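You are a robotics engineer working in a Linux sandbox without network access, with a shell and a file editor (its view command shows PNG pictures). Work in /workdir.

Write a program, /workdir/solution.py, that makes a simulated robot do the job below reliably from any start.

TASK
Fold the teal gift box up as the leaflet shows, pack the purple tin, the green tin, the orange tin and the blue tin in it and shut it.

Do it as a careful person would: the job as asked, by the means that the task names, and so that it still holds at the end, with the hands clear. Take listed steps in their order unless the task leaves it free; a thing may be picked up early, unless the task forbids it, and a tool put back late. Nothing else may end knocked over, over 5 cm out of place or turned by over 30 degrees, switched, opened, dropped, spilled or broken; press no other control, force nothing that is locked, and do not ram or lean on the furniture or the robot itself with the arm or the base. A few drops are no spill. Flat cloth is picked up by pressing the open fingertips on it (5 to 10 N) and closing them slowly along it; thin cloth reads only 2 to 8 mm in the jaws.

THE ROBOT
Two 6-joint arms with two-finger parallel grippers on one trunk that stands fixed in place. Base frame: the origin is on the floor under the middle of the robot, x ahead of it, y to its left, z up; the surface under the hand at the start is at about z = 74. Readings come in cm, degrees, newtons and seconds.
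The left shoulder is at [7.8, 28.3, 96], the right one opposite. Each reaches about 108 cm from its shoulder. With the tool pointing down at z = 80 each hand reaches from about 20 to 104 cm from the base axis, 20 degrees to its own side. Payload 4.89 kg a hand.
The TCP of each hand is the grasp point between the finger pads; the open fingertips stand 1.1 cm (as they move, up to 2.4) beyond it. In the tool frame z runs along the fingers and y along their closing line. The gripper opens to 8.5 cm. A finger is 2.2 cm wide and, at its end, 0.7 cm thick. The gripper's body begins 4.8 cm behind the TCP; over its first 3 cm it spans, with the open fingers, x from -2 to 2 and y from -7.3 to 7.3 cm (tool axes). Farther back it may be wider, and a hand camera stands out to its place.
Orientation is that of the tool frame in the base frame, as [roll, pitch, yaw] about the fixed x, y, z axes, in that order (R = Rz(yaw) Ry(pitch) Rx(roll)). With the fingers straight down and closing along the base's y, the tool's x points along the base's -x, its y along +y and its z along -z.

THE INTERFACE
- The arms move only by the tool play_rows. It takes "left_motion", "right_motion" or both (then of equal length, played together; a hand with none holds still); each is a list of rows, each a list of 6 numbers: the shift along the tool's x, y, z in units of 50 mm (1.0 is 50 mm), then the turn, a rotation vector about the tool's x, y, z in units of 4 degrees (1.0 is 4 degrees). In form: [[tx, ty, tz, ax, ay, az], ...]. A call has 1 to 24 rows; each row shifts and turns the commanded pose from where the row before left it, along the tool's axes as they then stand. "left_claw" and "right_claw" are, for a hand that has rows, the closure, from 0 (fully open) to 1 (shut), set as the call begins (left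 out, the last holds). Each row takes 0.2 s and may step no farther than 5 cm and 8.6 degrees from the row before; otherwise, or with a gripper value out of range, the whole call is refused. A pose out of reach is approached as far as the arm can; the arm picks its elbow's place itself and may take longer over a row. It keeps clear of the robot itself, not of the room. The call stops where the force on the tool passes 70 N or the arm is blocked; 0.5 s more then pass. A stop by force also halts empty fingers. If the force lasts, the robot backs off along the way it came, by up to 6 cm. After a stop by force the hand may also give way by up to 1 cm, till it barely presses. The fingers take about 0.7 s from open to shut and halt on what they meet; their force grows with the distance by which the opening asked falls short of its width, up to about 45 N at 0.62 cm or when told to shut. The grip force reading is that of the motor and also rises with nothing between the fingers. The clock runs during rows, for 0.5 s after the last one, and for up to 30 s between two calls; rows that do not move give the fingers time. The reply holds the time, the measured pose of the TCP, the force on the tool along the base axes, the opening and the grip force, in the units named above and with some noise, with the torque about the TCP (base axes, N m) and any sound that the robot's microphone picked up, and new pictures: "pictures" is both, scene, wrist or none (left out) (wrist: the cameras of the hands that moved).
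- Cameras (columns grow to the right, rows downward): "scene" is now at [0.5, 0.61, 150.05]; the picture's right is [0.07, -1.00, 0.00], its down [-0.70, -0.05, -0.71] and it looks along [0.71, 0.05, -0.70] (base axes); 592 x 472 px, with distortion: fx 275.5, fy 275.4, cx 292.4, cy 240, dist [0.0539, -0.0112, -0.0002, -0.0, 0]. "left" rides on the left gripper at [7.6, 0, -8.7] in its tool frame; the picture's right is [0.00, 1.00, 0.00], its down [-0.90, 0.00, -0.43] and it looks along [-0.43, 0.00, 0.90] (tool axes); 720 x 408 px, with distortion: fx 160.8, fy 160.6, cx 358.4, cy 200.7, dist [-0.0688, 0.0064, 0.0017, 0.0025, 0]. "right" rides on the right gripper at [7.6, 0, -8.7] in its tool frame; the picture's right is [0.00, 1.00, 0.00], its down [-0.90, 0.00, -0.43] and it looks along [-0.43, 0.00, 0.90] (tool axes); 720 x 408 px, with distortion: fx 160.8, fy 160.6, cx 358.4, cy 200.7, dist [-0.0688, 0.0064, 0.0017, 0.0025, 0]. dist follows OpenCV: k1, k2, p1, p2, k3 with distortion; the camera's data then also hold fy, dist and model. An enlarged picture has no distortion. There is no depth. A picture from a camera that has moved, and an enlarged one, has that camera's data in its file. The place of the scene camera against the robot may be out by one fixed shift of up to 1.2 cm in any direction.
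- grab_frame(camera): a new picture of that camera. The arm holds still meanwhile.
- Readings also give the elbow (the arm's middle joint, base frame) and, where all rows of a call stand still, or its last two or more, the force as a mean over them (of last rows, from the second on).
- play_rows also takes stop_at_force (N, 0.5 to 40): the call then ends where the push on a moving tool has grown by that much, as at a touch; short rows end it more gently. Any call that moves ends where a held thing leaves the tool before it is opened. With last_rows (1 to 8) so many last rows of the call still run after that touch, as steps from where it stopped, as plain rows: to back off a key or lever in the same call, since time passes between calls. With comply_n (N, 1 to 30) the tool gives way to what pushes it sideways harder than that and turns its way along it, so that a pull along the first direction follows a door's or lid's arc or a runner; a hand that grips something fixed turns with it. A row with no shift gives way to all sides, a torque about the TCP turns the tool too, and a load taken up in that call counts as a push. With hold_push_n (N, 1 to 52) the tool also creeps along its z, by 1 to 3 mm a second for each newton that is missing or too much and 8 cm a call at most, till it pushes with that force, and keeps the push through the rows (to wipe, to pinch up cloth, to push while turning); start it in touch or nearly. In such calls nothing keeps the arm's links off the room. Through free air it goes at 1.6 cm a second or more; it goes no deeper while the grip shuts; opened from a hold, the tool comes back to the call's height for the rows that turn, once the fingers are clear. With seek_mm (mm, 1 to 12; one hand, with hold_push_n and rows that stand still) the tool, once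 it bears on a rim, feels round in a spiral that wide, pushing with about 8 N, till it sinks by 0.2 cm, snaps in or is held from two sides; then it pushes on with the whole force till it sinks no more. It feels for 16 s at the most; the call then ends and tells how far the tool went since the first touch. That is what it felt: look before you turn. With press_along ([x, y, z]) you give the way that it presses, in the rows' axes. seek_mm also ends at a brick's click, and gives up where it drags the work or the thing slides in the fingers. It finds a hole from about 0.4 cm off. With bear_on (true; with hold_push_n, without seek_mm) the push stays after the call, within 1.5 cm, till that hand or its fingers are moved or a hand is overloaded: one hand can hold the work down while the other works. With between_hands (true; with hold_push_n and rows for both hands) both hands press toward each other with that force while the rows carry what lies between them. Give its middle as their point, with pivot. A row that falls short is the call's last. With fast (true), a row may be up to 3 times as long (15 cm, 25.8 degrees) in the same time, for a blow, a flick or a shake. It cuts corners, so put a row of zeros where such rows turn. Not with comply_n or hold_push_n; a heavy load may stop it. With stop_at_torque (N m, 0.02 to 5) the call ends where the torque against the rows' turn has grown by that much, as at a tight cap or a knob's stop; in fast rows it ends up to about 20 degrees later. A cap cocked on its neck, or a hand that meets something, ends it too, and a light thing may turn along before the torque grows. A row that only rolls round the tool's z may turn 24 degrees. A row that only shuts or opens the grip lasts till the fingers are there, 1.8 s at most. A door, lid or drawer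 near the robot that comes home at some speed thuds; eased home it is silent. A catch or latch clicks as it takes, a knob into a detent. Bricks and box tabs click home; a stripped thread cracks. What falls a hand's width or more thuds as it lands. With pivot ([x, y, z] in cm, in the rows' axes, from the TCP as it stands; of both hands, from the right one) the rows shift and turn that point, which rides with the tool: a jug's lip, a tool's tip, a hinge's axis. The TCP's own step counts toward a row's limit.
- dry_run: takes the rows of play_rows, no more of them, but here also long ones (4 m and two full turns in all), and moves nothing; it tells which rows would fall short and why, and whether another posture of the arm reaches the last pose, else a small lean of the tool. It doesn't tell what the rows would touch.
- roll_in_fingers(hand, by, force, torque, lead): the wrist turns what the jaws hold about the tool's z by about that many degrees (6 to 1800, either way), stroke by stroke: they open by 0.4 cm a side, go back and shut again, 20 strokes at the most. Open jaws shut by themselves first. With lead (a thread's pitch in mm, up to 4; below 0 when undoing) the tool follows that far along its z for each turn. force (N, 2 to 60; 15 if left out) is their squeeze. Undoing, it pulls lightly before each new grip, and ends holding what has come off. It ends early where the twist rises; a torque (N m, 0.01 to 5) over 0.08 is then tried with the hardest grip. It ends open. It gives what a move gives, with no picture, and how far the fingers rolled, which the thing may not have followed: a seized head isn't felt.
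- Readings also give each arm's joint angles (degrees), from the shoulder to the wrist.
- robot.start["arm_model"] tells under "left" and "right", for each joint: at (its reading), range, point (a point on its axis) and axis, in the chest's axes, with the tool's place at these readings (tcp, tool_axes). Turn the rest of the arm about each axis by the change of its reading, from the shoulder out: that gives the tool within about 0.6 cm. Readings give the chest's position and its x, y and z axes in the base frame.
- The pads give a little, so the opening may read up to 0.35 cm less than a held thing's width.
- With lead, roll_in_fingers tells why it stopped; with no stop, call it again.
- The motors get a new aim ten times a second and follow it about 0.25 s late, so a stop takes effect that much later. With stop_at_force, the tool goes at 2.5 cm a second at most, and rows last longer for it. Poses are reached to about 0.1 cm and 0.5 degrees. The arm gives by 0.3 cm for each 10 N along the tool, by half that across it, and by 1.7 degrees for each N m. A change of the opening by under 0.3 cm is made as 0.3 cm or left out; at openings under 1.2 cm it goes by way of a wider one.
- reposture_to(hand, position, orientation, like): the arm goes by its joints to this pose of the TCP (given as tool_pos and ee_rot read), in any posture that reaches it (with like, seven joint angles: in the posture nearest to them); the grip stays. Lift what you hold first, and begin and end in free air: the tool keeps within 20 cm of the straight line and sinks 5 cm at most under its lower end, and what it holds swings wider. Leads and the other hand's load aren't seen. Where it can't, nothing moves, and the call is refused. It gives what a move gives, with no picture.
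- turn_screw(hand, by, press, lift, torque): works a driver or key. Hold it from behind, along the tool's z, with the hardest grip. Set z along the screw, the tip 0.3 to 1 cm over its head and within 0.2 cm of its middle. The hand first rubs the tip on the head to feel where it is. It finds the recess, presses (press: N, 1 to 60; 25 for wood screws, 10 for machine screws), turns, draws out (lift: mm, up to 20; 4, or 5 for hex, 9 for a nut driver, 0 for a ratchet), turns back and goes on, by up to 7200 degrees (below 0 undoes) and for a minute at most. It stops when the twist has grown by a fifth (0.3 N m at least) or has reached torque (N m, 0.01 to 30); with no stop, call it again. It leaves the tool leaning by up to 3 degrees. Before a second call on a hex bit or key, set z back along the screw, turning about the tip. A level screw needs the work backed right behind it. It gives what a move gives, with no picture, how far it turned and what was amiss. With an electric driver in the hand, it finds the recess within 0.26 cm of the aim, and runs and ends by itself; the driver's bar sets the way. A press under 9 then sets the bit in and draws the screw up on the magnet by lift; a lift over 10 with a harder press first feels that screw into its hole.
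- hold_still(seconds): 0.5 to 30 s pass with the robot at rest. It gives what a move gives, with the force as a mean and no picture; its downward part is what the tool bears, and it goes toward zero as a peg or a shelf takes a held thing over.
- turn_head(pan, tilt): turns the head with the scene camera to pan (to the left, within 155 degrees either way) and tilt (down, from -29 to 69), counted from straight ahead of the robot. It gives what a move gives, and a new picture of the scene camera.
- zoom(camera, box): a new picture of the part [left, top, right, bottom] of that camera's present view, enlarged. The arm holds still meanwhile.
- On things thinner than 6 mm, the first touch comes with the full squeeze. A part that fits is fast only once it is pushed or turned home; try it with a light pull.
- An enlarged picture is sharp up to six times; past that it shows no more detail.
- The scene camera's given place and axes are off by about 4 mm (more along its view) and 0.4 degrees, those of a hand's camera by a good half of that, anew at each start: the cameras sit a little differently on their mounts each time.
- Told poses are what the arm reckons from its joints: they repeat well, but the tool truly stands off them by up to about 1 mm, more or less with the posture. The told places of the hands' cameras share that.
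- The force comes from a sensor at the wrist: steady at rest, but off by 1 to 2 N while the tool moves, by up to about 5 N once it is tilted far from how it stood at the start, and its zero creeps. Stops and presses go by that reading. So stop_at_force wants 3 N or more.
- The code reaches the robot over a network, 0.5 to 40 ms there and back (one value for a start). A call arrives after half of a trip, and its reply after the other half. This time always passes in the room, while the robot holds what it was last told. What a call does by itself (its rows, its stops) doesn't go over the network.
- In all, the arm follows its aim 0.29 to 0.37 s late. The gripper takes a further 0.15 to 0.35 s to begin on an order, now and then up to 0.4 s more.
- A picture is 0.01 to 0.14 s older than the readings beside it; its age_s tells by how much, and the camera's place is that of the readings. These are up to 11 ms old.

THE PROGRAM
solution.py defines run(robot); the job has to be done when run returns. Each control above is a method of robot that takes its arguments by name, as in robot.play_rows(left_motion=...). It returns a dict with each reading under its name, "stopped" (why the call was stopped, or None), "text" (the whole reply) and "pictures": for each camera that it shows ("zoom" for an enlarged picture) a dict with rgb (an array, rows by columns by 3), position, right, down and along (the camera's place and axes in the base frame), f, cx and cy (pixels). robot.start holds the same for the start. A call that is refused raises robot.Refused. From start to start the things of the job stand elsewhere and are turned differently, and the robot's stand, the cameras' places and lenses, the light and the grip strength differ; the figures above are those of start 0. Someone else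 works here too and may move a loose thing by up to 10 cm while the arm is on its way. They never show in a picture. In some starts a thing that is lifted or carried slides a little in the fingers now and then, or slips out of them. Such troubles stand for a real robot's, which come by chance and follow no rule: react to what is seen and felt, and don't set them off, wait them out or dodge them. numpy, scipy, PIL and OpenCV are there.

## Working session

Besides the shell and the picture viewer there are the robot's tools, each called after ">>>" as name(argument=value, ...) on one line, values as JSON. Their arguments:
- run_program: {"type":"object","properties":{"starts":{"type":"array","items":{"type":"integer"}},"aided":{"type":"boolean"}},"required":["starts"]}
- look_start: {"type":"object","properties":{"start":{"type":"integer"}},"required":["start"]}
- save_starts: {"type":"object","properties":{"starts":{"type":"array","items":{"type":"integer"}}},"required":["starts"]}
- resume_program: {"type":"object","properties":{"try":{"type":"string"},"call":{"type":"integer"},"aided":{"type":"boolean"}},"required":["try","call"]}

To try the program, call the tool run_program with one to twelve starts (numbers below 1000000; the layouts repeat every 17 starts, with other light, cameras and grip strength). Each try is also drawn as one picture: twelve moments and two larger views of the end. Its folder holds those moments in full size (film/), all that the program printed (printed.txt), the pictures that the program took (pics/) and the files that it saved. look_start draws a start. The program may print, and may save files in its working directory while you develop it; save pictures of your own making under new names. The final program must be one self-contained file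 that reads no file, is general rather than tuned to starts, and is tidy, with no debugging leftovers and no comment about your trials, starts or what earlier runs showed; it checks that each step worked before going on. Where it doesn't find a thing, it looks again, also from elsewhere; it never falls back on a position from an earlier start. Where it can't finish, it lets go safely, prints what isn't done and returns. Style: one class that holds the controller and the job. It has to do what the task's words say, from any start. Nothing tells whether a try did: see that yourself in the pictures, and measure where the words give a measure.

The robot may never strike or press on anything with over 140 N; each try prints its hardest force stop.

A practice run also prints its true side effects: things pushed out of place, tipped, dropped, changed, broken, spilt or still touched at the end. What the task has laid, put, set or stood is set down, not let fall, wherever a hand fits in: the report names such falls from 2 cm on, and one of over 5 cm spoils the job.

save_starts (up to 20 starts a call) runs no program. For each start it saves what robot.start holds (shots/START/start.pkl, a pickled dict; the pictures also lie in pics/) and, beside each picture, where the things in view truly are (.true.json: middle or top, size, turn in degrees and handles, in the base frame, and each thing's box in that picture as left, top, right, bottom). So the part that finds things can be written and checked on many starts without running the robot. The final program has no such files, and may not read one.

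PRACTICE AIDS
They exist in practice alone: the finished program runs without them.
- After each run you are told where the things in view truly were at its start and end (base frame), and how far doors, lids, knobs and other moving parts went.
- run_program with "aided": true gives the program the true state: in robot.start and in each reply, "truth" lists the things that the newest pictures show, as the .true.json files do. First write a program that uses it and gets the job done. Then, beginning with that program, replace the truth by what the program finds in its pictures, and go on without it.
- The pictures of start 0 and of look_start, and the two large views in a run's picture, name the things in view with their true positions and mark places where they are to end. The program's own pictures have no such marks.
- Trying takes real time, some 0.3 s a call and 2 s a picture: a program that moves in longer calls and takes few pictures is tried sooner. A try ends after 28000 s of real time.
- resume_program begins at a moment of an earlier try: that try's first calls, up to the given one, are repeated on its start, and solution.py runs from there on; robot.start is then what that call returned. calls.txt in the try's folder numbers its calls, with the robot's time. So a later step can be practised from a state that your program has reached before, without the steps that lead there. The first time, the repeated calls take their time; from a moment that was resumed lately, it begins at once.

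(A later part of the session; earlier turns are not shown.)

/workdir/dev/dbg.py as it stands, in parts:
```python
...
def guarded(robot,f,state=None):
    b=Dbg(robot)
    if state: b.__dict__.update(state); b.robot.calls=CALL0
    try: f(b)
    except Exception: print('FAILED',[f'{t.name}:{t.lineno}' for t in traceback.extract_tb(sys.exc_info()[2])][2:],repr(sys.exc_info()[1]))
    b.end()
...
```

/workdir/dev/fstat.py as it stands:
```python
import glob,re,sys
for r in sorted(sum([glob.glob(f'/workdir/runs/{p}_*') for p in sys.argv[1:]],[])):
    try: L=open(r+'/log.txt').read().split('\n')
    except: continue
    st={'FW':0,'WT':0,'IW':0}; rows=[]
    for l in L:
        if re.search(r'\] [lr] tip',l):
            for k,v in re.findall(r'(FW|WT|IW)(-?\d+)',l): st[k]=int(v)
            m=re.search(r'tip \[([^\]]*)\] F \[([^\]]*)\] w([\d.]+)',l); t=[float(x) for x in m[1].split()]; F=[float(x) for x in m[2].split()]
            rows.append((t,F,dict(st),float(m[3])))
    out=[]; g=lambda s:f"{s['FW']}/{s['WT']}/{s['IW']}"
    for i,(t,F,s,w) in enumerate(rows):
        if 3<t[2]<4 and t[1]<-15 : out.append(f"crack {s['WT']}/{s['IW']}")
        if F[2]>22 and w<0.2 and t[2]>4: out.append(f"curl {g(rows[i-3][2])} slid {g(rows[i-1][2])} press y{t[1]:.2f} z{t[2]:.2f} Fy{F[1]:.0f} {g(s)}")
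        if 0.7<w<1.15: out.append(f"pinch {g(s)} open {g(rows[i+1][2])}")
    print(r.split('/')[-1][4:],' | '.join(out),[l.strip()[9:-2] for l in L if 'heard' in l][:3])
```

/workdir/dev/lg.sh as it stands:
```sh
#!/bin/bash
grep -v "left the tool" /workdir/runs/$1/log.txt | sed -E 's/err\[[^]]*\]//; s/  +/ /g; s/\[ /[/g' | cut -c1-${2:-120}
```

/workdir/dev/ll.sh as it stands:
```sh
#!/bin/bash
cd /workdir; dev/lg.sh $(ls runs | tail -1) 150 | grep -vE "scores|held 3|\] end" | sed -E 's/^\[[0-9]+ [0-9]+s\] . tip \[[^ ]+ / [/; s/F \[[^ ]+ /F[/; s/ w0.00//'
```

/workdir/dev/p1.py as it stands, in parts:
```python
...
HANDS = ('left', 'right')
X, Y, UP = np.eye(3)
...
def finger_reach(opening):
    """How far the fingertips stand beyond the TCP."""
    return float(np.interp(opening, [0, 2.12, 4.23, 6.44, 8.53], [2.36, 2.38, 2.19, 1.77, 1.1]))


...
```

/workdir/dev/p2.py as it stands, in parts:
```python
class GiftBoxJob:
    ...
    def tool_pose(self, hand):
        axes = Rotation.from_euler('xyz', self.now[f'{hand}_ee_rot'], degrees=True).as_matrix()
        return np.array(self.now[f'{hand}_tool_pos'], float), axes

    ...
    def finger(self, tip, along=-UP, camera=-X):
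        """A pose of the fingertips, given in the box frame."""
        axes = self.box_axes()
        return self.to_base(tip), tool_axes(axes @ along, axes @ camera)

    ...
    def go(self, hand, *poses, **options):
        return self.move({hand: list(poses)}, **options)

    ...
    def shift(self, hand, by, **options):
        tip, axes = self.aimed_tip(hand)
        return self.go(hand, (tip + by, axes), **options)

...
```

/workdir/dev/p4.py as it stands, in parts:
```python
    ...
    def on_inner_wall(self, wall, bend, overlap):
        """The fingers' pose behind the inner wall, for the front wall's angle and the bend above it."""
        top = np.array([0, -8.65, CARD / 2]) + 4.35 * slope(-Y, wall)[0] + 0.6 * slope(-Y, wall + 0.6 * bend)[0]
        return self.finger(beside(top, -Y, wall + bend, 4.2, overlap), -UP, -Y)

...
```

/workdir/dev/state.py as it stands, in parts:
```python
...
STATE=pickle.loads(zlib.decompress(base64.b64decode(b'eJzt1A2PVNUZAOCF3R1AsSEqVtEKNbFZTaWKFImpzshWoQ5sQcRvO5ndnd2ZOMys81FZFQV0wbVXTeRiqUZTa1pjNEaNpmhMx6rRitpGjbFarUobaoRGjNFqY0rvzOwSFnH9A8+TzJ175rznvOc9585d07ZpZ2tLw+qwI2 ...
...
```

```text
truly, at the end (base frame, cm): teal gift box middle [71.1, -7.0, 74.1], turned -3.0 degrees; purple tin middle [88.2, -24.9, 75.1], turned -138.0 degrees; teal gift box inside top [71.1, -6.8, 74.3], turned -3.0 degrees; green tin middle [66.0, 34.9, 75.1], turned 14.0 degrees; orange tin middle [77.4, -37.9, 75.1], turned -88.0 degrees; blue tin middle [84.0, 31.2, 75.1], turned 163.0 degrees; teal gift box back wall middle [71.7, 3.8, 74.2], turned to 0.6 degrees (shut 90.0, open 0.0); teal gift box left back ear middle [63.5, 4.2, 76.3], turned to -0.5 degrees (shut 90.0, open 0.0); teal gift box right back ear middle [79.9, 3.2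, 76.3], turned to -0.4 degrees (shut 90.0, open 0.0); teal gift box left side middle [62.9, -6.5, 76.3], turned to 89.1 degrees (shut 90.0, open 0.0); teal gift box right side middle [79.3, -7.5, 76.3], turned to 89.1 degrees (shut 90.0, open 0.0); teal gift box inner wall middle [70.6, -15.0, 76.3], turned to 90.4 degrees (shut 90.0, open 0.0); teal gift box wall top middle [70.6, -15.3, 78.5], turned to 88.7 degrees (shut 90.0, open 0.0); teal gift box front wall middle [70.6, -15.7, 76.3], turned to 89.3 degrees (shut 90.0, open 0.0); teal gift box left front ear middle [65.1, -15.0, 76.3], turned to 89.5 degrees (shut 90.0, open 0.0); teal gift box right front ear middle [76.0, -15.7, 76.3], turned to 89.5 degrees (shut 90.0, open 0.0)
truly, parts that move: teal gift box inner wall turns from 90 (shut) to 0 (open) degrees: 0 at the start, 0 to 109.1 on the way, 90.4 at the end; teal gift box left front ear turns from 90 (shut) to 0 (open) degrees: -0 at the start, -13.8 to 162.9 on the way, 89.5 at the end; teal gift box left lid wing turns from 90 (shut) to 0 (open) degrees: 0 at the start, -0.1 to 0.1 on the way, 0 at the end; teal gift box wall top turns from 90 (shut) to 0 (open) degrees: 0 at the start, 0 to 88.7 on the way, 88.7 at the end; teal gift box front wall turns from 90 (shut) to 0 (open) degrees: -0 at the start, -0.2 to 95.3 on the way, 89.3 at the end; teal gift box lid flap turns from 90 (shut) to 0 (open) degrees: 0 at the start, 0 to 0.1 on the way, 0.1 at the end; teal gift box lid turns from 90 (shut) to 0 (open) degrees: 0 at the start, -0.5 to 0.1 on the way, -0.5 at the end; teal gift box left back ear turns from 90 (shut) to 0 (open) degrees: 0 at the start, -13.8 to 0.5 on the way, -0.5 at the end
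FAILED ['run:1513', 'attempt:1577', 'attempt:1495', '_stop:1628'] SystemError()
nS89 fS89 nFe90 fFe90 FW89 WT89 IW90

start 225: the program ran to its end; ended at 285 s after 137 calls; force stops 0; side effects: wj box is still touched; picture: runs/125_start225/film.png
truly, at the start (base frame, cm): teal gift box middle [77.3, -8.7, 74.1], turned -1.0 degrees; purple tin middle [77.5, -34.4, 75.1], turned -49.0 degrees; teal gift box inside top [77.3, -8.6, 74.3], turned -1.0 degrees; green tin middle [66.2, 30.0, 75.1], turned 141.0 degrees; orange tin middle [91.8, -32.5, 75.1], turned -51.0 degrees; blue tin middle [75.7, 42.9, 75.1], turned -109.0 degrees; teal gift box left front ear middle [66.8, -19.5, 74.1], turned to -0.0 degrees (shut 90.0, open 0.0); teal gift box left lid wing middle [68.4, 12.9, 74.1], turned to 0.0 degrees (shut 90.0, open 0.0); teal gift box inner wall middle [76.9, -24.5, 74.1], turned to 0.0 degrees (shut 90.0, open 0.0); teal gift box wall top middle [77.0, -22.1, 74.1], turned to 0.0 degrees (shut 90.0, open 0.0); teal gift box front wall middle [77.1, -19.6, 74.1], turned to -0.0 degrees (shut 90.0, open 0.0); teal gift box left side middle [67.0, -8.5, 74.1], turned to 0.0 degrees (shut 90.0, open 0.0); teal gift box left back ear middle [67.2, 2.2, 74.1], turned to 0.0 degrees (shut 90.0, open 0.0); teal gift box lid middle [77.8, 12.4, 74.1], turned to 0.0 degrees (shut 90.0, open 0.0); teal gift box right front ear middle [87.3, -20.0, 74.1], turned to -0.0 degrees (shut 90.0, open 0.0); teal gift box lid flap middle [78.0, 22.2, 74.1], turned to 0.0 degrees (shut 90.0, open 0.0)
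truly, at the end (base frame, cm): teal gift box middle [71.1, -6.9, 74.1], turned -2.0 degrees; purple tin middle [77.5, -34.4, 75.1], turned -49.0 degrees; teal gift box inside top [71.2, -6.7, 74.3], turned -2.0 degrees; green tin middle [66.1, 34.9, 75.1], turned 145.0 degrees; orange tin middle [91.8, -32.5, 75.1], turned -51.0 degrees; blue tin middle [75.7, 42.9, 75.1], turned -109.0 degrees; teal gift box back wall middle [71.6, 4.0, 74.2], turned to 0.6 degrees (shut 90.0, open 0.0); teal gift box left back ear middle [63.4, 4.2, 76.3], turned to -0.6 degrees (shut 90.0, open 0.0); teal gift box left side middle [63.0, -6.5, 76.3], turned to 89.0 degrees (shut 90.0, open 0.0); teal gift box right back ear middle [79.9, 3.6, 76.3], turned to -4.7 degrees (shut 90.0, open 0.0); teal gift box right side middle [79.3, -7.2, 76.3], turned to 89.0 degrees (shut 90.0, open 0.0); teal gift box inner wall middle [70.8, -14.8, 76.4], turned to 91.2 degrees (shut 90.0, open 0.0); teal gift box wall top middle [70.8, -15.2, 78.5], turned to 87.9 degrees (shut 90.0, open 0.0); teal gift box front wall middle [70.8, -15.5, 76.3], turned to 89.3 degrees (shut 90.0, open 0.0); teal gift box left front ear middle [65.4, -15.0, 76.3], turned to 89.5 degrees (shut 90.0, open 0.0); teal gift box right front ear middle [76.3, -15.4, 76.3], turned to 89.5 degrees (shut 90.0, open 0.0)
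truly, parts that move: teal gift box left front ear turns from 90 (shut) to 0 (open) degrees: -0 at the start, -13 to 160.9 on the way, 89.5 at the end; teal gift box left lid wing turns from 90 (shut) to 0 (open) degrees: 0 at the start, 0 to 0.2 on the way, 0.1 at the end; teal gift box inner wall turns from 90 (shut) to 0 (open) degrees: 0 at the start, 0 to 109.1 on the way, 91.2 at the end; teal gift box wall top turns from 90 (shut) to 0 (open) degrees: 0 at the start, 0 to 90.5 on the way, 87.9 at the end; teal gift box front wall turns from 90 (shut) to 0 (open) degrees: -0 at the start, -0.2 to 94.8 on the way, 89.3 at the end; teal gift box left side turns from 90 (shut) to 0 (open) degrees: 0 at the start, 0 to 140.6 on the way, 89 at the end; teal gift box left back ear turns from 90 (shut) to 0 (open) degrees: 0 at the start, -13 to 0.7 on the way, -0.6 at the end; teal gift box lid turns from 90 (shut) to 0 (open) degrees: 0 at the start, -0.5 to 0.1 on the way, -0.5 at the end
FAILED ['run:1513', 'attempt:1577', 'attempt:1495', '_stop:1628'] SystemError()
nS89 fS89 nFe90 fFe90 FW89 WT88 IW91 fBe-5

start 33: the program ran to its end; ended at 376 s after 188 calls; force stops 0; side effects: wj box is still touched; picture: runs/125_start33/film.png
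truly, at the start (base frame, cm): teal gift box middle [72.5, 7.2, 74.1], turned 86.0 degrees; purple tin middle [65.1, -11.7, 75.1], turned 47.0 degrees; teal gift box inside top [72.4, 7.2, 74.3], turned 86.0 degrees; green tin middle [89.9, 27.4, 75.1], turned 61.0 degrees; orange tin middle [57.3, -17.6, 75.1], turned 119.0 degrees; blue tin middle [104.9, 23.8, 75.1], turned 132.0 degrees; teal gift box right lid wing middle [51.9, 18.2, 74.1], turned to 0.0 degrees (shut 90.0, open 0.0); teal gift box right back ear middle [62.6, 18.3, 74.1], turned to 0.0 degrees (shut 90.0, open 0.0); teal gift box left back ear middle [61.0, -2.2, 74.1], turned to 0.0 degrees (shut 90.0, open 0.0); teal gift box left side middle [71.7, -3.1, 74.1], turned to 0.0 degrees (shut 90.0, open 0.0); teal gift box lid middle [51.5, 8.9, 74.1], turned to -0.0 degrees (shut 90.0, open 0.0); teal gift box lid flap middle [41.7, 9.6, 74.1], turned to 0.0 degrees (shut 90.0, open 0.0); teal gift box left lid wing middle [50.5, -0.5, 74.1], turned to 0.0 degrees (shut 90.0, open 0.0); teal gift box left front ear middle [82.7, -3.9, 74.1], turned to -0.0 degrees (shut 90.0, open 0.0); teal gift box back wall middle [61.7, 8.0, 74.1], turned to -0.0 degrees (shut 90.0, open 0.0); teal gift box right side middle [73.3, 17.5, 74.1], turned to 0.0 degrees (shut 90.0, open 0.0)
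truly, at the end (base frame, cm): teal gift box middle [65.1, 7.2, 74.1], turned 135.0 degrees; purple tin middle [67.1, -19.2, 75.1], turned 47.0 degrees; teal gift box inside top [64.9, 7.1, 74.3], turned 135.0 degrees; green tin middle [89.9, 27.4, 75.1], turned 61.0 degrees; orange tin middle [48.1, -29.8, 75.1], turned 109.0 degrees; blue tin middle [104.9, 23.8, 75.1], turned 132.0 degrees; teal gift box back wall middle [57.4, -0.5, 74.2], turned to 0.6 degrees (shut 90.0, open 0.0); teal gift box right back ear middle [51.4, 5.6, 76.3], turned to -8.2 degrees (shut 90.0, open 0.0); teal gift box left back ear middle [63.4, -6.4, 76.3], turned to -5.6 degrees (shut 90.0, open 0.0); teal gift box right side middle [59.3, 13.0, 76.3], turned to 89.1 degrees (shut 90.0, open 0.0); teal gift box left side middle [70.8, 1.4, 76.3], turned to 89.1 degrees (shut 90.0, open 0.0); teal gift box inner wall middle [70.7, 12.8, 76.3], turned to 88.5 degrees (shut 90.0, open 0.0); teal gift box wall top middle [71.0, 13.1, 78.4], turned to 90.6 degrees (shut 90.0, open 0.0); teal gift box front wall middle [71.2, 13.3, 76.3], turned to 89.3 degrees (shut 90.0, open 0.0); teal gift box right front ear middle [67.1, 16.9, 76.3], turned to 89.5 degrees (shut 90.0, open 0.0); teal gift box left front ear middle [74.8, 9.2, 76.3], turned to 89.5 degrees (shut 90.0, open 0.0)
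truly, parts that move: teal gift box right lid wing turns from 90 (shut) to 0 (open) degrees: 0 at the start, 0 to 0.1 on the way, 0.1 at the end; teal gift box right back ear turns from 90 (shut) to 0 (open) degrees: 0 at the start, -21.2 to 0.7 on the way, -8.2 at the end; teal gift box left back ear turns from 90 (shut) to 0 (open) degrees: 0 at the start, -17.7 to 0.5 on the way, -5.6 at the end; teal gift box left side turns from 90 (shut) to 0 (open) degrees: 0 at the start, 0 to 142.3 on the way, 89.1 at the end; teal gift box lid turns from 90 (shut) to 0 (open) degrees: -0 at the start, -0.5 to 0.1 on the way, -0.5 at the end; teal gift box lid flap turns from 90 (shut) to 0 (open) degrees: 0 at the start, 0 to 0.1 on the way, 0.1 at the end; teal gift box left lid wing turns from 90 (shut) to 0 (open) degrees: 0 at the start, 0 to 0.1 on the way, 0.1 at the end; teal gift box left front ear turns from 90 (shut) to 0 (open) degrees: -0 at the start, -17.8 to 161.6 on the way, 89.5 at the end
FAILED ['run:1513', 'attempt:1577', 'attempt:1495', '_stop:1628'] SystemError()
nS89 fS89 nFe90 fFe90 FW89 WT91 IW88 nBe-8 fBe-6

start 41: the program ran to its end; ended at 413 s after 212 calls; force stops 0; side effects: wj box is still touched; picture: runs/125_start41/film.png
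truly, at the start (base frame, cm): teal gift box middle [73.6, 7.1, 74.1], turned -48.0 degrees; purple tin middle [68.8, -32.4, 75.1], turned -25.0 degrees; teal gift box inside top [73.7, 7.2, 74.3], turned -48.0 degrees; green tin middle [74.9, 33.3, 75.1], turned -111.0 degrees; orange tin middle [73.7, -17.5, 75.1], turned 115.0 degrees; blue tin middle [87.8, 41.2, 75.1], turned -176.0 degrees; teal gift box inner wall middle [61.9, -3.4, 74.1], turned to 0.0 degrees (shut 90.0, open 0.0); teal gift box wall top middle [63.7, -1.7, 74.1], turned to -0.0 degrees (shut 90.0, open 0.0); teal gift box front wall middle [65.5, -0.1, 74.1], turned to -0.0 degrees (shut 90.0, open 0.0); teal gift box right front ear middle [72.2, -7.9, 74.1], turned to -0.0 degrees (shut 90.0, open 0.0); teal gift box left front ear middle [58.5, 7.5, 74.1], turned to -0.0 degrees (shut 90.0, open 0.0); teal gift box left side middle [66.8, 14.8, 74.1], turned to 0.0 degrees (shut 90.0, open 0.0); teal gift box right side middle [80.5, -0.6, 74.1], turned to 0.0 degrees (shut 90.0, open 0.0); teal gift box left back ear middle [74.8, 22.0, 74.1], turned to 0.0 degrees (shut 90.0, open 0.0)
truly, at the end (base frame, cm): teal gift box middle [71.1, -7.1, 74.1], turned 0.0 degrees; purple tin middle [68.8, -32.4, 75.1], turned -25.0 degrees; teal gift box inside top [71.1, -6.9, 74.3], turned 0.0 degrees; green tin middle [71.9, 35.0, 75.1], turned -110.0 degrees; orange tin middle [78.4, -32.9, 75.1], turned 102.0 degrees; blue tin middle [87.8, 41.2, 75.1], turned -176.0 degrees; teal gift box back wall middle [71.1, 3.7, 74.2], turned to 0.7 degrees (shut 90.0, open 0.0); teal gift box left back ear middle [62.9, 3.7, 76.3], turned to -0.5 degrees (shut 90.0, open 0.0); teal gift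 box left side middle [62.9, -7.1, 76.3], turned to 89.3 degrees (shut 90.0, open 0.0); teal gift box right back ear middle [79.6, 3.6, 76.3], turned to -8.5 degrees (shut 90.0, open 0.0); teal gift box right side middle [79.3, -7.1, 76.3], turned to 89.3 degrees (shut 90.0, open 0.0); teal gift box inner wall middle [71.1, -15.1, 76.3], turned to 87.4 degrees (shut 90.0, open 0.0); teal gift box wall top middle [71.1, -15.5, 78.4], turned to 91.6 degrees (shut 90.0, open 0.0); teal gift box front wall middle [71.1, -15.8, 76.3], turned to 89.3 degrees (shut 90.0, open 0.0); teal gift box left front ear middle [65.6, -15.4, 76.3], turned to 89.5 degrees (shut 90.0, open 0.0); teal gift box right front ear middle [76.6, -15.4, 76.3], turned to 89.5 degrees (shut 90.0, open 0.0)
truly, parts that move: teal gift box inner wall turns from 90 (shut) to 0 (open) degrees: 0 at the start, 0 to 107.7 on the way, 87.4 at the end; teal gift box wall top turns from 90 (shut) to 0 (open) degrees: -0 at the start, -0 to 98.1 on the way, 91.6 at the end; teal gift box front wall turns from 90 (shut) to 0 (open) degrees: -0 at the start, -0.2 to 94.9 on the way, 89.3 at the end; teal gift box right front ear turns from 90 (shut) to 0 (open) degrees: -0 at the start, -21.8 to 161.1 on the way, 89.5 at the end; teal gift box left front ear turns from 90 (shut) to 0 (open) degrees: -0 at the start, -12.8 to 160.1 on the way, 89.5 at the end; teal gift box left side turns from 90 (shut) to 0 (open) degrees: 0 at the start, 0 to 140.5 on the way, 89.3 at the end; teal gift box right side turns from 90 (shut) to 0 (open) degrees: 0 at the start, 0 to 143.8 on the way, 89.3 at the end; teal gift box left back ear turns from 90 (shut) to 0 (open) degrees: 0 at the start, -12.7 to 0.5 on the way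, -0.5 at the end
FAILED ['run:1513', 'attempt:1577', 'attempt:1495', '_stop:1628'] SystemError()
nS89 fS89 nFe90 fFe90 FW89 WT92 IW87 fBe-8

start 50: the program ran to its end; ended at 394 s after 195 calls; force stops 0; side effects: wj box is still touched; picture: runs/125_start50/film.png
truly, at the start (base frame, cm): teal gift box middle [72.5, 7.2, 74.1], turned 86.0 degrees; purple tin middle [65.1, -11.7, 75.1], turned 47.0 degrees; teal gift box inside top [72.4, 7.2, 74.3], turned 86.0 degrees; green tin middle [89.9, 27.4, 75.1], turned 61.0 degrees; orange tin middle [57.3, -17.6, 75.1], turned 119.0 degrees; blue tin middle [104.9, 23.8, 75.1], turned 132.0 degrees; teal gift box right back ear middle [62.6, 18.3, 74.1], turned to 0.0 degrees (shut 90.0, open 0.0); teal gift box right side middle [73.3, 17.5, 74.1], turned to 0.0 degrees (shut 90.0, open 0.0); teal gift box right lid wing middle [51.9, 18.2, 74.1], turned to 0.0 degrees (shut 90.0, open 0.0); teal gift box left back ear middle [61.0, -2.2, 74.1], turned to 0.0 degrees (shut 90.0, open 0.0); teal gift box back wall middle [61.7, 8.0, 74.1], turned to -0.0 degrees (shut 90.0, open 0.0); teal gift box left side middle [71.7, -3.1, 74.1], turned to 0.0 degrees (shut 90.0, open 0.0); teal gift box lid middle [51.5, 8.9, 74.1], turned to -0.0 degrees (shut 90.0, open 0.0); teal gift box left lid wing middle [50.5, -0.5, 74.1], turned to 0.0 degrees (shut 90.0, open 0.0); teal gift box right front ear middle [84.3, 16.6, 74.1], turned to -0.0 degrees (shut 90.0, open 0.0); teal gift box left front ear middle [82.7, -3.9, 74.1], turned to -0.0 degrees (shut 90.0, open 0.0)
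truly, at the end (base frame, cm): teal gift box middle [65.1, 6.7, 74.1], turned 135.0 degrees; purple tin middle [47.4, -29.9, 75.1], turned 35.0 degrees; teal gift box inside top [65.0, 6.6, 74.3], turned 135.0 degrees; green tin middle [89.9, 27.4, 75.1], turned 61.0 degrees; orange tin middle [39.1, -27.1, 75.1], turned 118.0 degrees; blue tin middle [104.9, 23.8, 75.1], turned 132.0 degrees; teal gift box back wall middle [57.4, -0.9, 74.2], turned to 0.7 degrees (shut 90.0, open 0.0); teal gift box right back ear middle [51.7, 5.0, 76.3], turned to -0.7 degrees (shut 90.0, open 0.0); teal gift box right side middle [59.4, 12.5, 76.3], turned to 89.1 degrees (shut 90.0, open 0.0); teal gift box left back ear middle [63.4, -6.9, 76.3], turned to -8.1 degrees (shut 90.0, open 0.0); teal gift box left side middle [70.9, 0.9, 76.3], turned to 89.1 degrees (shut 90.0, open 0.0); teal gift box inner wall middle [70.8, 12.3, 76.3], turned to 88.7 degrees (shut 90.0, open 0.0); teal gift box wall top middle [71.1, 12.5, 78.5], turned to 90.3 degrees (shut 90.0, open 0.0); teal gift box front wall middle [71.3, 12.8, 76.3], turned to 89.3 degrees (shut 90.0, open 0.0); teal gift box right front ear middle [67.2, 16.4, 76.3], turned to 89.5 degrees (shut 90.0, open 0.0); teal gift box left front ear middle [74.9, 8.6, 76.3], turned to 89.5 degrees (shut 90.0, open 0.0)
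truly, parts that move: teal gift box right back ear turns from 90 (shut) to 0 (open) degrees: 0 at the start, -13.5 to 0.7 on the way, -0.7 at the end; teal gift box right side turns from 90 (shut) to 0 (open) degrees: 0 at the start, 0 to 140.8 on the way, 89.1 at the end; teal gift box right lid wing turns from 90 (shut) to 0 (open) degrees: 0 at the start, 0 to 0.2 on the way, 0.1 at the end; teal gift box left back ear turns from 90 (shut) to 0 (open) degrees: 0 at the start, -21.2 to 0.6 on the way, -8.1 at the end; teal gift box back wall turns from 90 (shut) to 0 (open) degrees: -0 at the start, -0.1 to 0.7 on the way, 0.7 at the end; teal gift box left side turns from 90 (shut) to 0 (open) degrees: 0 at the start, 0 to 143.6 on the way, 89.1 at the end; teal gift box lid turns from 90 (shut) to 0 (open) degrees: -0 at the start, -0.7 to 0.1 on the way, -0.7 at the end; teal gift box left lid wing turns from 90 (shut) to 0 (open) degrees: 0 at the start, 0 to 0.2 on the way, 0.2 at the end
FAILED ['run:1513', 'attempt:1577', 'attempt:1495', '_stop:1628'] SystemError()
nS89 fS89 nFe90 fFe90 FW89 WT90 IW89 fBe-8

start 37: the program ran to its end; ended at 1475 s after 742 calls; force stops 0; side effects: none; picture: runs/125_start37/film.png
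truly, at the start (base frame, cm): teal gift box middle [71.8, -8.5, 74.1], turned -13.0 degrees; purple tin middle [61.8, -35.0, 75.1], turned 94.0 degrees; teal gift box inside top [71.8, -8.3, 74.3], turned -13.0 degrees; green tin middle [78.5, 32.1, 75.1], turned -63.0 degrees; orange tin middle [86.6, -34.6, 75.1], turned -85.0 degrees; blue tin middle [89.0, 24.0, 75.1], turned -32.0 degrees; teal gift box inner wall middle [68.1, -23.8, 74.1], turned to 0.0 degrees (shut 90.0, open 0.0); teal gift box wall top middle [68.7, -21.4, 74.1], turned to -0.0 degrees (shut 90.0, open 0.0); teal gift box left front ear middle [59.2, -16.8, 74.1], turned to -0.0 degrees (shut 90.0, open 0.0); teal gift box front wall middle [69.3, -19.0, 74.1], turned to -0.0 degrees (shut 90.0, open 0.0); teal gift box right front ear middle [79.2, -21.6, 74.1], turned to -0.0 degrees (shut 90.0, open 0.0); teal gift box left lid wing middle [67.7, 14.5, 74.1], turned to 0.0 degrees (shut 90.0, open 0.0); teal gift box left back ear middle [64.3, 4.4, 74.1], turned to 0.0 degrees (shut 90.0, open 0.0); teal gift box left side middle [61.8, -6.1, 74.1], turned to 0.0 degrees (shut 90.0, open 0.0); teal gift box lid middle [76.7, 12.1, 74.1], turned to 0.0 degrees (shut 90.0, open 0.0); teal gift box right side middle [81.8, -10.9, 74.1], turned to 0.0 degrees (shut 90.0, open 0.0)
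truly, at the end (base frame, cm): teal gift box middle [71.4, -6.9, 74.1], turned -1.0 degrees; purple tin middle [61.8, -35.0, 75.1], turned 94.0 degrees; teal gift box inside top [71.5, -6.8, 74.3], turned -1.0 degrees; green tin middle [84.5, 31.1, 75.1], turned -64.0 degrees; orange tin middle [86.6, -34.6, 75.1], turned -85.0 degrees; blue tin middle [89.0, 24.0, 75.1], turned -32.0 degrees
truly, parts that move: teal gift box inner wall turns from 90 (shut) to 0 (open) degrees: 0 at the start, 0 to 116.8 on the way, 69.4 at the end; teal gift box wall top turns from 90 (shut) to 0 (open) degrees: -0 at the start, -0 to 79.7 on the way, 43.9 at the end; teal gift box left front ear turns from 90 (shut) to 0 (open) degrees: -0 at the start, -13.9 to 159.8 on the way, 91.8 at the end; teal gift box front wall turns from 90 (shut) to 0 (open) degrees: -0 at the start, -0.2 to 95.9 on the way, 49.9 at the end; teal gift box right front ear turns from 90 (shut) to 0 (open) degrees: -0 at the start, -13.8 to 159.9 on the way, 92 at the end; teal gift box left lid wing turns from 90 (shut) to 0 (open) degrees: 0 at the start, 0 to 0.3 on the way, 0.2 at the end; teal gift box left back ear turns from 90 (shut) to 0 (open) degrees: 0 at the start, -13.9 to 0.6 on the way, -0.2 at the end; teal gift box left side turns from 90 (shut) to 0 (open) degrees: 0 at the start, 0 to 141 on the way, 83.9 at the end
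fold_tray: the inner wall's tabs don't click home
fold_tray: the inner wall's tabs don't click home
fold_tray: the inner wall's tabs don't click home
fold_tray: the inner wall's tabs don't click home
Not done: folding the sides and the front, folding the back ears, creasing the lid's wings and flap, raising the back wall, packing the tins, shutting the lid.
nS84 fS84 nFe92 fFe92 FW50 WT44 IW69

start 40: the program ran to its end; ended at 302 s after 144 calls; force stops 0; side effects: wj box is still touched; picture: runs/125_start40/film.png
truly, at the start (base frame, cm): teal gift box middle [75.9, -8.5, 74.1], turned -12.0 degrees; purple tin middle [87.0, -31.4, 75.1], turned 160.0 degrees; teal gift box inside top [75.9, -8.3, 74.3], turned -12.0 degrees; green tin middle [78.2, 30.9, 75.1], turned -116.0 degrees; orange tin middle [81.7, -48.0, 75.1], turned 165.0 degrees; blue tin middle [89.3, 31.8, 75.1], turned -173.0 degrees; teal gift box left lid wing middle [71.2, 14.4, 74.1], turned to 0.0 degrees (shut 90.0, open 0.0); teal gift box lid flap middle [82.4, 21.8, 74.1], turned to 0.0 degrees (shut 90.0, open 0.0); teal gift box inner wall middle [72.5, -23.9, 74.1], turned to 0.0 degrees (shut 90.0, open 0.0); teal gift box wall top middle [73.1, -21.5, 74.1], turned to 0.0 degrees (shut 90.0, open 0.0); teal gift box front wall middle [73.6, -19.1, 74.1], turned to -0.0 degrees (shut 90.0, open 0.0); teal gift box lid middle [80.3, 12.2, 74.1], turned to 0.0 degrees (shut 90.0, open 0.0); teal gift box left front ear middle [63.5, -17.1, 74.1], turned to -0.0 degrees (shut 90.0, open 0.0); teal gift box right front ear middle [83.6, -21.4, 74.1], turned to -0.0 degrees (shut 90.0, open 0.0); teal gift box left back ear middle [68.1, 4.2, 74.1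], turned to 0.0 degrees (shut 90.0, open 0.0); teal gift box right lid wing middle [89.5, 10.5, 74.1], turned to 0.0 degrees (shut 90.0, open 0.0)
truly, at the end (base frame, cm): teal gift box middle [76.7, -6.8, 74.1], turned 0.0 degrees; purple tin middle [87.0, -31.4, 75.1], turned 160.0 degrees; teal gift box inside top [76.7, -6.6, 74.3], turned 0.0 degrees; green tin middle [81.0, 39.3, 75.1], turned -112.0 degrees; orange tin middle [81.7, -48.0, 75.1], turned 165.0 degrees; blue tin middle [89.3, 31.8, 75.1], turned -173.0 degrees; teal gift box back wall middle [76.7, 4.0, 74.2], turned to 0.7 degrees (shut 90.0, open 0.0); teal gift box left back ear middle [68.5, 4.0, 76.3], turned to -0.6 degrees (shut 90.0, open 0.0); teal gift box left side middle [68.5, -6.7, 76.3], turned to 89.2 degrees (shut 90.0, open 0.0); teal gift box right back ear middle [85.2, 3.9, 76.3], turned to -7.3 degrees (shut 90.0, open 0.0); teal gift box right side middle [84.8, -6.9, 76.3], turned to 89.2 degrees (shut 90.0, open 0.0); teal gift box inner wall middle [76.6, -14.8, 76.3], turned to 89.1 degrees (shut 90.0, open 0.0); teal gift box wall top middle [76.6, -15.2, 78.5], turned to 89.9 degrees (shut 90.0, open 0.0); teal gift box front wall middle [76.6, -15.5, 76.3], turned to 89.3 degrees (shut 90.0, open 0.0); teal gift box left front ear middle [71.1, -15.1, 76.3], turned to 89.5 degrees (shut 90.0, open 0.0); teal gift box right front ear middle [82.1, -15.2, 76.3], turned to 89.5 degrees (shut 90.0, open 0.0)
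truly, parts that move: teal gift box left lid wing turns from 90 (shut) to 0 (open) degrees: 0 at the start, 0 to 0.1 on the way, 0.1 at the end; teal gift box lid flap turns from 90 (shut) to 0 (open) degrees: 0 at the start, 0 to 0.1 on the way, 0.1 at the end; teal gift box inner wall turns from 90 (shut) to 0 (open) degrees: 0 at the start, 0 to 107.5 on the way, 89.1 at the end; teal gift box wall top turns from 90 (shut) to 0 (open) degrees: 0 at the start, 0 to 98 on the way, 89.9 at the end; teal gift box front wall turns from 90 (shut) to 0 (open) degrees: -0 at the start, -0.2 to 94.5 on the way, 89.3 at the end; teal gift box lid turns from 90 (shut) to 0 (open) degrees: 0 at the start, -0.6 to 0.1 on the way, -0.6 at the end; teal gift box left front ear turns from 90 (shut) to 0 (open) degrees: -0 at the start, -14.1 to 162.2 on the way, 89.5 at the end; teal gift box right front ear turns from 90 (shut) to 0 (open) degrees: -0 at the start, -20.2 to 159.1 on the way, 89.5 at the end
FAILED ['run:1513', 'attempt:1577', 'attempt:1495', '_stop:1628'] SystemError()
nS89 fS89 nFe90 fFe90 FW89 WT90 IW89 fBe-7
```

```bash
cd /workdir; cp dev/old/final_v3.py solution.py; python3 dev/fstat.py 125 | cut -c1-420
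```

```text
start225 crack 20/30 | curl 0/0/0 slid 95/32/28 press y-8.42 z4.54 Fy0 88/89/8 | pinch 89/72/109 open 89/72/106 ['click, click']
start257 crack 19/33 | curl 0/0/0 slid 95/28/31 press y-8.40 z4.55 Fy1 90/87/8 | pinch 89/71/109 open 89/71/107 ['click, click']
start33 crack 16/39 | curl 0/0/0 slid 94/26/39 press y-8.82 z4.52 Fy-0 83/94/14 | pinch 89/72/108 open 89/78/101 ['click, click']
start337 crack 19/34 | curl 0/0/0 slid 95/28/32 press y-8.52 z4.54 Fy2 88/88/9 | pinch 88/72/108 open 88/77/102 ['click, click']
start37 crack 18/34 | curl 0/0/0 slid 96/27/32 press y-8.33 z4.80 Fy3 93/66/14 | curl 93/66/14 slid 85/55/20 press y-8.28 z4.48 Fy-1 61/80/38 | pinch 89/69/111 open 87/64/88 | pinch 89/66/114 open 87/61/89 | pinch 89/65/115 open 87/61/90 | pinch 90/63/116 open 87/60/92 | pinch 89/64/116 open 87/59/91 | pinch 90/63/117 open 87/60/91 | pinch 89/65/115 open 87/60/91 | pinch 90/63/117 open 87/60/93 | pinch 89/64/116 open
start38 crack 16/37 | curl 0/0/0 slid 94/26/37 press y-8.50 z4.56 Fy-1 84/94/16 | pinch 90/72/108 open 90/77/102 ['click, click']
start40 crack 18/35 | curl 0/0/0 slid 94/27/33 press y-8.42 z4.99 Fy2 93/51/28 | pinch 88/73/108 open 88/78/101 ['click, click']
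start41 crack 19/34 | curl 0/0/0 slid 95/29/32 press y-8.48 z4.58 Fy0 88/90/10 | pinch 88/72/108 open 88/77/102 ['click, click']
start43 crack 19/34 | curl 0/0/0 slid 93/31/34 press y-8.59 z4.53 Fy-0 86/93/13 | pinch 88/71/109 open 88/77/102 ['click, click']
start44 crack 16/37 | curl 0/0/0 slid 94/26/37 press y-8.46 z4.57 Fy1 89/87/10 | pinch 90/70/110 open 90/74/104 ['click, click']
start48 crack 18/35 | curl 0/0/0 slid 93/28/34 press y-8.59 z4.53 Fy-2 85/94/14 | pinch 89/70/110 open 89/75/104 ['click, click']
start50 crack 17/38 | curl 0/0/0 slid 94/26/38 press y-8.80 z4.54 Fy-1 85/94/12 | pinch 89/70/108 open 89/77/101 ['click, click']
```

```bash
cd /workdir; for r in 125_start37 125_start40; do echo == $r; dev/lg.sh $r 150 | grep -A22 "crack felt" | tail -n +1 | awk '/fFe|nFe/{f=1} f' | grep -B0 -E "FW|held 3|look" | head -22; done; grep -n "" runs/125_start37/calls.txt | sed -n 108,124p | cut -c1-150
```

```text
== 125_start37
[76 139s] look [70.79 -6.78 90.48] s0.81 fS86/84
--
[84 158s] look [71.05 -6.74 90.99] s0.80 nS0/0
--
[99 195s] look [71.37 -6.70 91.33] s0.82 nS81/84
[102 206s] held 3 F [0.03 -1.62 -0.05] nS84 fS80 nFe-0 fFe160 nBe-1
[105 212s] look [71.40 -6.71 91.23] s0.82 fFe93/92
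[108 222s] held 3 F [0.35 -0.16 0.20] nS79 nFe160 fFe92
[111 227s] look [71.41 -6.71 91.16] s0.83 nFe95/92
--
[121 252s] r tip [-0.02 -6.66 6.18] F [-1.62 -3.88 3.23] w0.00 nS77 nFe124 fFe128 FW96 WT27 IW32
[122 256s] r tip [0.14 -8.33 4.80] F [-5.68 3.21 39.91] w0.00 nS82 fS82 nFe116 fFe116 FW93 WT66 IW14
[123 260s] held 3 F [-4.96 2.92 39.15] WT72 IW10
[126 265s] look [71.44 -6.63 90.93] s0.80 FW53/52 WT27/38 IW18/15
[127 271s] r tip [0.04 -19.74 2.17] F [0.09 -0.50 0.30] w0.00 nS84 fS84 nFe92 fFe92 FW52 WT38 IW15
[130 279s] r tip [-0.03 -6.72 6.08] F [-0.45 -0.82 1.99] w0.00 FW85 WT55 IW20
[131 283s] r tip [-0.03 -8.28 4.48] F [-9.19 -0.66 35.20] w0.00 nS90 fS90 nFe94 fFe94 FW61 WT80 IW38
[132 287s] held 3 F [-8.65 0.11 35.06] nFe96 fFe96
[134 293s] r tip [-0.05 -14.29 8.50] F [1.95 -2.93 -0.70] w7.56 nS84 fS84 nFe92 fFe92 FW52 WT44 IW19
[135 296s] r tip [-0.01 -6.70 6.12] F [0.62 -4.71 -1.90] w7.56 FW79
[136 298s] r tip [0.03 -7.18 5.58] F [1.54 -4.40 -0.25] w5.81 FW82
[137 300s] r tip [0.05 -7.91 4.91] F [-0.21 -9.65 -0.64] w5.14 FW71 IW32
== 125_start40
[71 131s] look [75.83 -6.86 88.97] s0.80 fS87/85
--
[81 153s] look [76.23 -6.80 89.63] s0.77 nS0/0
--
[96 192s] look [76.54 -6.78 89.91] s0.82 nS81/84
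[99 203s] held 3 F [0.29 0.49 1.41] nS84 fS81 nFe-0 fFe159 nBe-1
[102 208s] look [76.54 -6.78 89.75] s0.82 fFe93/92
[105 219s] held 3 F [0.92 0.30 -0.05] nS80 nFe162 fFe92
[108 224s] look [76.54 -6.78 89.69] s0.83 nFe99/93
--
[117 248s] r tip [-0.02 -6.75 6.27] F [2.25 -3.22 4.57] w0.00 nFe118 fFe122 FW94 WT27 IW33
[118 252s] r tip [0.06 -8.42 4.99] F [-8.52 2.47 40.94] w0.00 nFe106 fFe105 FW93 WT51 IW28
[119 256s] held 3 F [-6.33 2.49 36.01] nS90 fS90 FW89 WT87 IW9
[121 262s] r tip [-0.03 -14.26 8.56] F [0.99 1.21 1.20] w7.43 nS84 fS85 nFe93 fFe92 FW52 WT46 IW15
[122 265s] r tip [-0.05 -6.69 6.07] F [0.60 -0.80 -0.90] w7.47 FW80
[123 267s] r tip [-0.06 -7.17 5.55] F [0.97 -0.12 1.77] w5.84 FW82
[124 269s] r tip [-0.02 -7.62 5.00] F [1.33 0.57 2.39] w4.23 FW84 WT50
[125 271s] r tip [-0.05 -7.14 4.27] F [1.00 -0.26 2.31] w4.23 FW86 WT68 IW22
[126 273s] r tip [-0.02 -6.84 3.30] F [0.83 -0.68 3.49] w4.23 nS89 fS88 nFe96 fFe95 FW91 WT82 IW29
--
[135 287s] r tip [0.01 -7.63 0.33] F [1.19 5.30 0.72] w2.53 FW88 IW61
--
108:108 222.4 s hold_still
109:109 224.8 s play_rows
110:110 227.3 s play_rows
111:111 227.3 s zoom
112:112 230.5 s play_rows
113:113 232.3 s play_rows
114:114 235.1 s play_rows
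115:115 237.2 s play_rows
116:116 238.6 s play_rows
117:117 240.6 s play_rows
118:118 243.8 s play_rows
119:119 245.3 s play_rows
120:120 250.7 s play_rows
121:121 251.7 s play_rows
122:122 256.0 s play_rows
123:123 259.5 s hold_still
124:124 261.3 s play_rows
```

```bash
cd /workdir/dev; python3 st.py 125_start37 111; cat > r.py <<'E'
def run(robot):
    def f(s):
        s.now=robot.start
        hand=s.front_hand
        s.opening[hand]=0
        s.aim={h:s.tool_pose(h) for h in HANDS}
        tip,axes=s.on_inner_wall(90,70,1.3); s.aim[hand]=(tip-axes[:,2]*finger_reach(0),axes)
        s.verbose=('f',)
        pressing = [s.finger((0, y, z), -UP, -Y) for y, z in ((-8.1, 5.7), (-8.62, 5.1), (-8.68, 2.9))]
        s.go(hand, *pressing, step=0.3, rest=2)
        for y in (-8.93,-9.18,-9.43,-9.68):
            s.go(hand, s.finger((0,y,2.9),-UP,-Y), step=0.1, rest=4)
        s.shift(hand, 9 * UP, step=1.5,rest=1)
    guarded(robot,f,STATE)
E
./mk.sh p1.py p2.py p3.py p4.py dbg.py state.py r.py
```

```text
(no output)
```

>>> resume_program(try="125_start37", call=121, aided=true)

```text
start 37: the program ran to its end; ended at 266 s after 6 calls; force stops 0; side effects: wj box is still touched; picture: runs/126_start37/film.png
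truly, at the start (base frame, cm): teal gift box middle [71.8, -8.5, 74.1], turned -13.0 degrees; purple tin middle [61.8, -35.0, 75.1], turned 94.0 degrees; teal gift box inside top [71.8, -8.3, 74.3], turned -13.0 degrees; green tin middle [78.5, 32.1, 75.1], turned -63.0 degrees; orange tin middle [86.6, -34.6, 75.1], turned -85.0 degrees; blue tin middle [89.0, 24.0, 75.1], turned -32.0 degrees; teal gift box inner wall middle [68.1, -23.8, 74.1], turned to 0.0 degrees (shut 90.0, open 0.0); teal gift box wall top middle [68.7, -21.4, 74.1], turned to -0.0 degrees (shut 90.0, open 0.0); teal gift box left front ear middle [59.2, -16.8, 74.1], turned to -0.0 degrees (shut 90.0, open 0.0); teal gift box front wall middle [69.3, -19.0, 74.1], turned to -0.0 degrees (shut 90.0, open 0.0); teal gift box right front ear middle [79.2, -21.6, 74.1], turned to -0.0 degrees (shut 90.0, open 0.0); teal gift box left lid wing middle [67.7, 14.5, 74.1], turned to 0.0 degrees (shut 90.0, open 0.0); teal gift box left back ear middle [64.3, 4.4, 74.1], turned to 0.0 degrees (shut 90.0, open 0.0); teal gift box left side middle [61.8, -6.1, 74.1], turned to 0.0 degrees (shut 90.0, open 0.0); teal gift box lid middle [76.7, 12.1, 74.1], turned to 0.0 degrees (shut 90.0, open 0.0); teal gift box right side middle [81.8, -10.9, 74.1], turned to 0.0 degrees (shut 90.0, open 0.0)
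truly, at the end (base frame, cm): teal gift box middle [71.4, -6.6, 74.1], turned 1.0 degrees; purple tin middle [61.8, -35.0, 75.1], turned 94.0 degrees; teal gift box inside top [71.4, -6.5, 74.3], turned 1.0 degrees; green tin middle [84.5, 31.1, 75.1], turned -64.0 degrees; orange tin middle [86.6, -34.6, 75.1], turned -85.0 degrees; blue tin middle [89.0, 24.0, 75.1], turned -32.0 degrees; teal gift box back wall middle [71.2, 4.2, 74.2], turned to 0.7 degrees (shut 90.0, open 0.0); teal gift box inner wall middle [71.6, -16.6, 80.0], turned to 14.2 degrees (shut 90.0, open 0.0); teal gift box left back ear middle [62.8, 4.0, 76.3], turned to -0.6 degrees (shut 90.0, open 0.0); teal gift box right back ear middle [79.6, 4.3, 76.3], turned to -0.4 degrees (shut 90.0, open 0.0); teal gift box left side middle [63.0, -6.8, 76.3], turned to 83.9 degrees (shut 90.0, open 0.0); teal gift box right side middle [79.8, -6.5, 76.3], turned to 83.9 degrees (shut 90.0, open 0.0); teal gift box wall top middle [71.6, -17.8, 77.9], turned to 56.2 degrees (shut 90.0, open 0.0); teal gift box front wall middle [71.6, -16.6, 75.9], turned to 52.0 degrees (shut 90.0, open 0.0); teal gift box left front ear middle [65.9, -15.1, 76.6], turned to 88.4 degrees (shut 90.0, open 0.0); teal gift box right front ear middle [77.2, -14.9, 76.6], turned to 88.4 degrees (shut 90.0, open 0.0)
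truly, parts that move: teal gift box inner wall turns from 90 (shut) to 0 (open) degrees: 0 at the start, 0 to 34.3 on the way, 14.2 at the end; teal gift box wall top turns from 90 (shut) to 0 (open) degrees: -0 at the start, -0 to 97.7 on the way, 56.2 at the end; teal gift box left front ear turns from 90 (shut) to 0 (open) degrees: -0 at the start, -13.9 to 159.8 on the way, 88.4 at the end; teal gift box front wall turns from 90 (shut) to 0 (open) degrees: -0 at the start, -0.2 to 95.9 on the way, 52 at the end; teal gift box right front ear turns from 90 (shut) to 0 (open) degrees: -0 at the start, -13.8 to 159.9 on the way, 88.4 at the end; teal gift box left lid wing turns from 90 (shut) to 0 (open) degrees: 0 at the start, 0 to 0.1 on the way, 0.1 at the end; teal gift box left back ear turns from 90 (shut) to 0 (open) degrees: 0 at the start, -13.9 to 0.6 on the way, -0.6 at the end; teal gift box left side turns from 90 (shut) to 0 (open) degrees: 0 at the start, 0 to 141 on the way, 83.9 at the end
nS84 fS84 nFe88 fFe88 FW52 WT56 IW14
```

```bash
cd /workdir; cp dev/old/final_v3.py solution.py; dev/ll.sh
```

```text
 [-8.43 4.57] F[2.02 36.46] nS90 fS90 nFe113 fFe113 FW90 WT87 IW7
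 [-8.76 4.54] F[-1.02 34.86] nFe108 fFe108 FW86 WT92
 [-9.03 4.50] F[-1.66 34.91] nFe104 fFe101 FW82 WT96
 [-9.19 4.49] F[1.48 34.77] nFe89 fFe89 FW80
 [-9.40 4.51] F[2.10 32.59] FW77
 [-9.65 11.86] F[-0.20 -0.10] nS84 fS84 FW52 WT56 IW14
```

```bash
cd /workdir/dev; cat > r.py <<'E'
def run(robot):
    def f(s):
        s.now=robot.start
        hand=s.front_hand
        s.opening[hand]=0
        s.aim={h:s.tool_pose(h) for h in HANDS}
        tip,axes=s.finger((0,-8.68,2.9),-UP,-Y); s.aim[hand]=(tip-axes[:,2]*finger_reach(0),axes)
        s.verbose=('f',)
        for y in (-8.93,-9.18,-9.43):
            s.go(hand, s.finger((0,y,2.9),-UP,-Y), step=0.1, rest=2)
        s.shift(hand, 9 * UP, step=1.5,rest=1)
    guarded(robot,f,STATE)
E
./mk.sh p1.py p2.py p3.py p4.py dbg.py state.py r.py
```

```text
(no output)
```

>>> resume_program(try="125_start37", call=122, aided=true)

```text
start 37: the program ran to its end; ended at 263 s after 4 calls; force stops 0; side effects: wj box is still touched; picture: runs/127_start37/film.png
truly, at the start (base frame, cm): teal gift box middle [71.8, -8.5, 74.1], turned -13.0 degrees; purple tin middle [61.8, -35.0, 75.1], turned 94.0 degrees; teal gift box inside top [71.8, -8.3, 74.3], turned -13.0 degrees; green tin middle [78.5, 32.1, 75.1], turned -63.0 degrees; orange tin middle [86.6, -34.6, 75.1], turned -85.0 degrees; blue tin middle [89.0, 24.0, 75.1], turned -32.0 degrees; teal gift box inner wall middle [68.1, -23.8, 74.1], turned to 0.0 degrees (shut 90.0, open 0.0); teal gift box wall top middle [68.7, -21.4, 74.1], turned to -0.0 degrees (shut 90.0, open 0.0); teal gift box left front ear middle [59.2, -16.8, 74.1], turned to -0.0 degrees (shut 90.0, open 0.0); teal gift box front wall middle [69.3, -19.0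, 74.1], turned to -0.0 degrees (shut 90.0, open 0.0); teal gift box right front ear middle [79.2, -21.6, 74.1], turned to -0.0 degrees (shut 90.0, open 0.0); teal gift box left lid wing middle [67.7, 14.5, 74.1], turned to 0.0 degrees (shut 90.0, open 0.0); teal gift box left back ear middle [64.3, 4.4, 74.1], turned to 0.0 degrees (shut 90.0, open 0.0); teal gift box left side middle [61.8, -6.1, 74.1], turned to 0.0 degrees (shut 90.0, open 0.0); teal gift box lid middle [76.7, 12.1, 74.1], turned to 0.0 degrees (shut 90.0, open 0.0); teal gift box right side middle [81.8, -10.9, 74.1], turned to 0.0 degrees (shut 90.0, open 0.0)
truly, at the end (base frame, cm): teal gift box middle [71.4, -6.6, 74.1], turned 1.0 degrees; purple tin middle [61.8, -35.0, 75.1], turned 94.0 degrees; teal gift box inside top [71.4, -6.5, 74.3], turned 1.0 degrees; orange tin middle [86.6, -34.6, 75.1], turned -85.0 degrees; blue tin middle [89.0, 24.0, 75.1], turned -32.0 degrees; teal gift box back wall middle [71.2, 4.2, 74.2], turned to 0.7 degrees (shut 90.0, open 0.0); teal gift box inner wall middle [71.6, -16.7, 80.1], turned to 13.3 degrees (shut 90.0, open 0.0); teal gift box left back ear middle [62.8, 4.0, 76.3], turned to -0.6 degrees (shut 90.0, open 0.0); teal gift box right back ear middle [79.6, 4.3, 76.3], turned to -0.4 degrees (shut 90.0, open 0.0); teal gift box left side middle [63.0, -6.8, 76.3], turned to 83.9 degrees (shut 90.0, open 0.0); teal gift box right side middle [79.8, -6.5, 76.3], turned to 83.9 degrees (shut 90.0, open 0.0); teal gift box wall top middle [71.6, -17.8, 77.9], turned to 53.1 degrees (shut 90.0, open 0.0); teal gift box front wall middle [71.6, -16.6, 75.9], turned to 52.4 degrees (shut 90.0, open 0.0); teal gift box right front ear middle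 [77.2, -14.8, 76.6], turned to 91.5 degrees (shut 90.0, open 0.0); teal gift box left front ear middle [65.9, -15.0, 76.6], turned to 91.4 degrees (shut 90.0, open 0.0); teal gift box lid middle [71.0, 14.5, 74.2], turned to -0.7 degrees (shut 90.0, open 0.0)
truly, parts that move: teal gift box inner wall turns from 90 (shut) to 0 (open) degrees: 0 at the start, 0 to 31.8 on the way, 13.3 at the end; teal gift box wall top turns from 90 (shut) to 0 (open) degrees: -0 at the start, -0 to 96.9 on the way, 53.1 at the end; teal gift box left front ear turns from 90 (shut) to 0 (open) degrees: -0 at the start, -0 to 124.5 on the way, 91.4 at the end; teal gift box front wall turns from 90 (shut) to 0 (open) degrees: -0 at the start, -0 to 95.9 on the way, 52.4 at the end; teal gift box right front ear turns from 90 (shut) to 0 (open) degrees: -0 at the start, -0 to 128.3 on the way, 91.5 at the end; teal gift box left lid wing turns from 90 (shut) to 0 (open) degrees: 0 at the start, 0 to 0 on the way, 0 at the end; teal gift box left back ear turns from 90 (shut) to 0 (open) degrees: 0 at the start, -0.6 to 0 on the way, -0.6 at the end; teal gift box left side turns from 90 (shut) to 0 (open) degrees: 0 at the start, 0 to 91 on the way, 83.9 at the end
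nS84 fS84 nFe91 fFe92 FW52 WT53 IW13
```

```bash
cd /workdir; cp dev/old/final_v3.py solution.py; dev/ll.sh
```

```text
 [-8.71 4.57] F[0.39 36.01] nS90 fS90 nFe113 fFe113 FW87 WT90 IW6
 [-9.10 4.52] F[-2.06 34.93] nFe108 fFe108 FW82 WT96
 [-9.21 4.49] F[-0.10 35.21] nFe100 fFe100 FW80
 [-9.47 11.87] F[-0.50 -0.30] nS84 fS84 nFe91 fFe92 FW52 WT53 IW13
```

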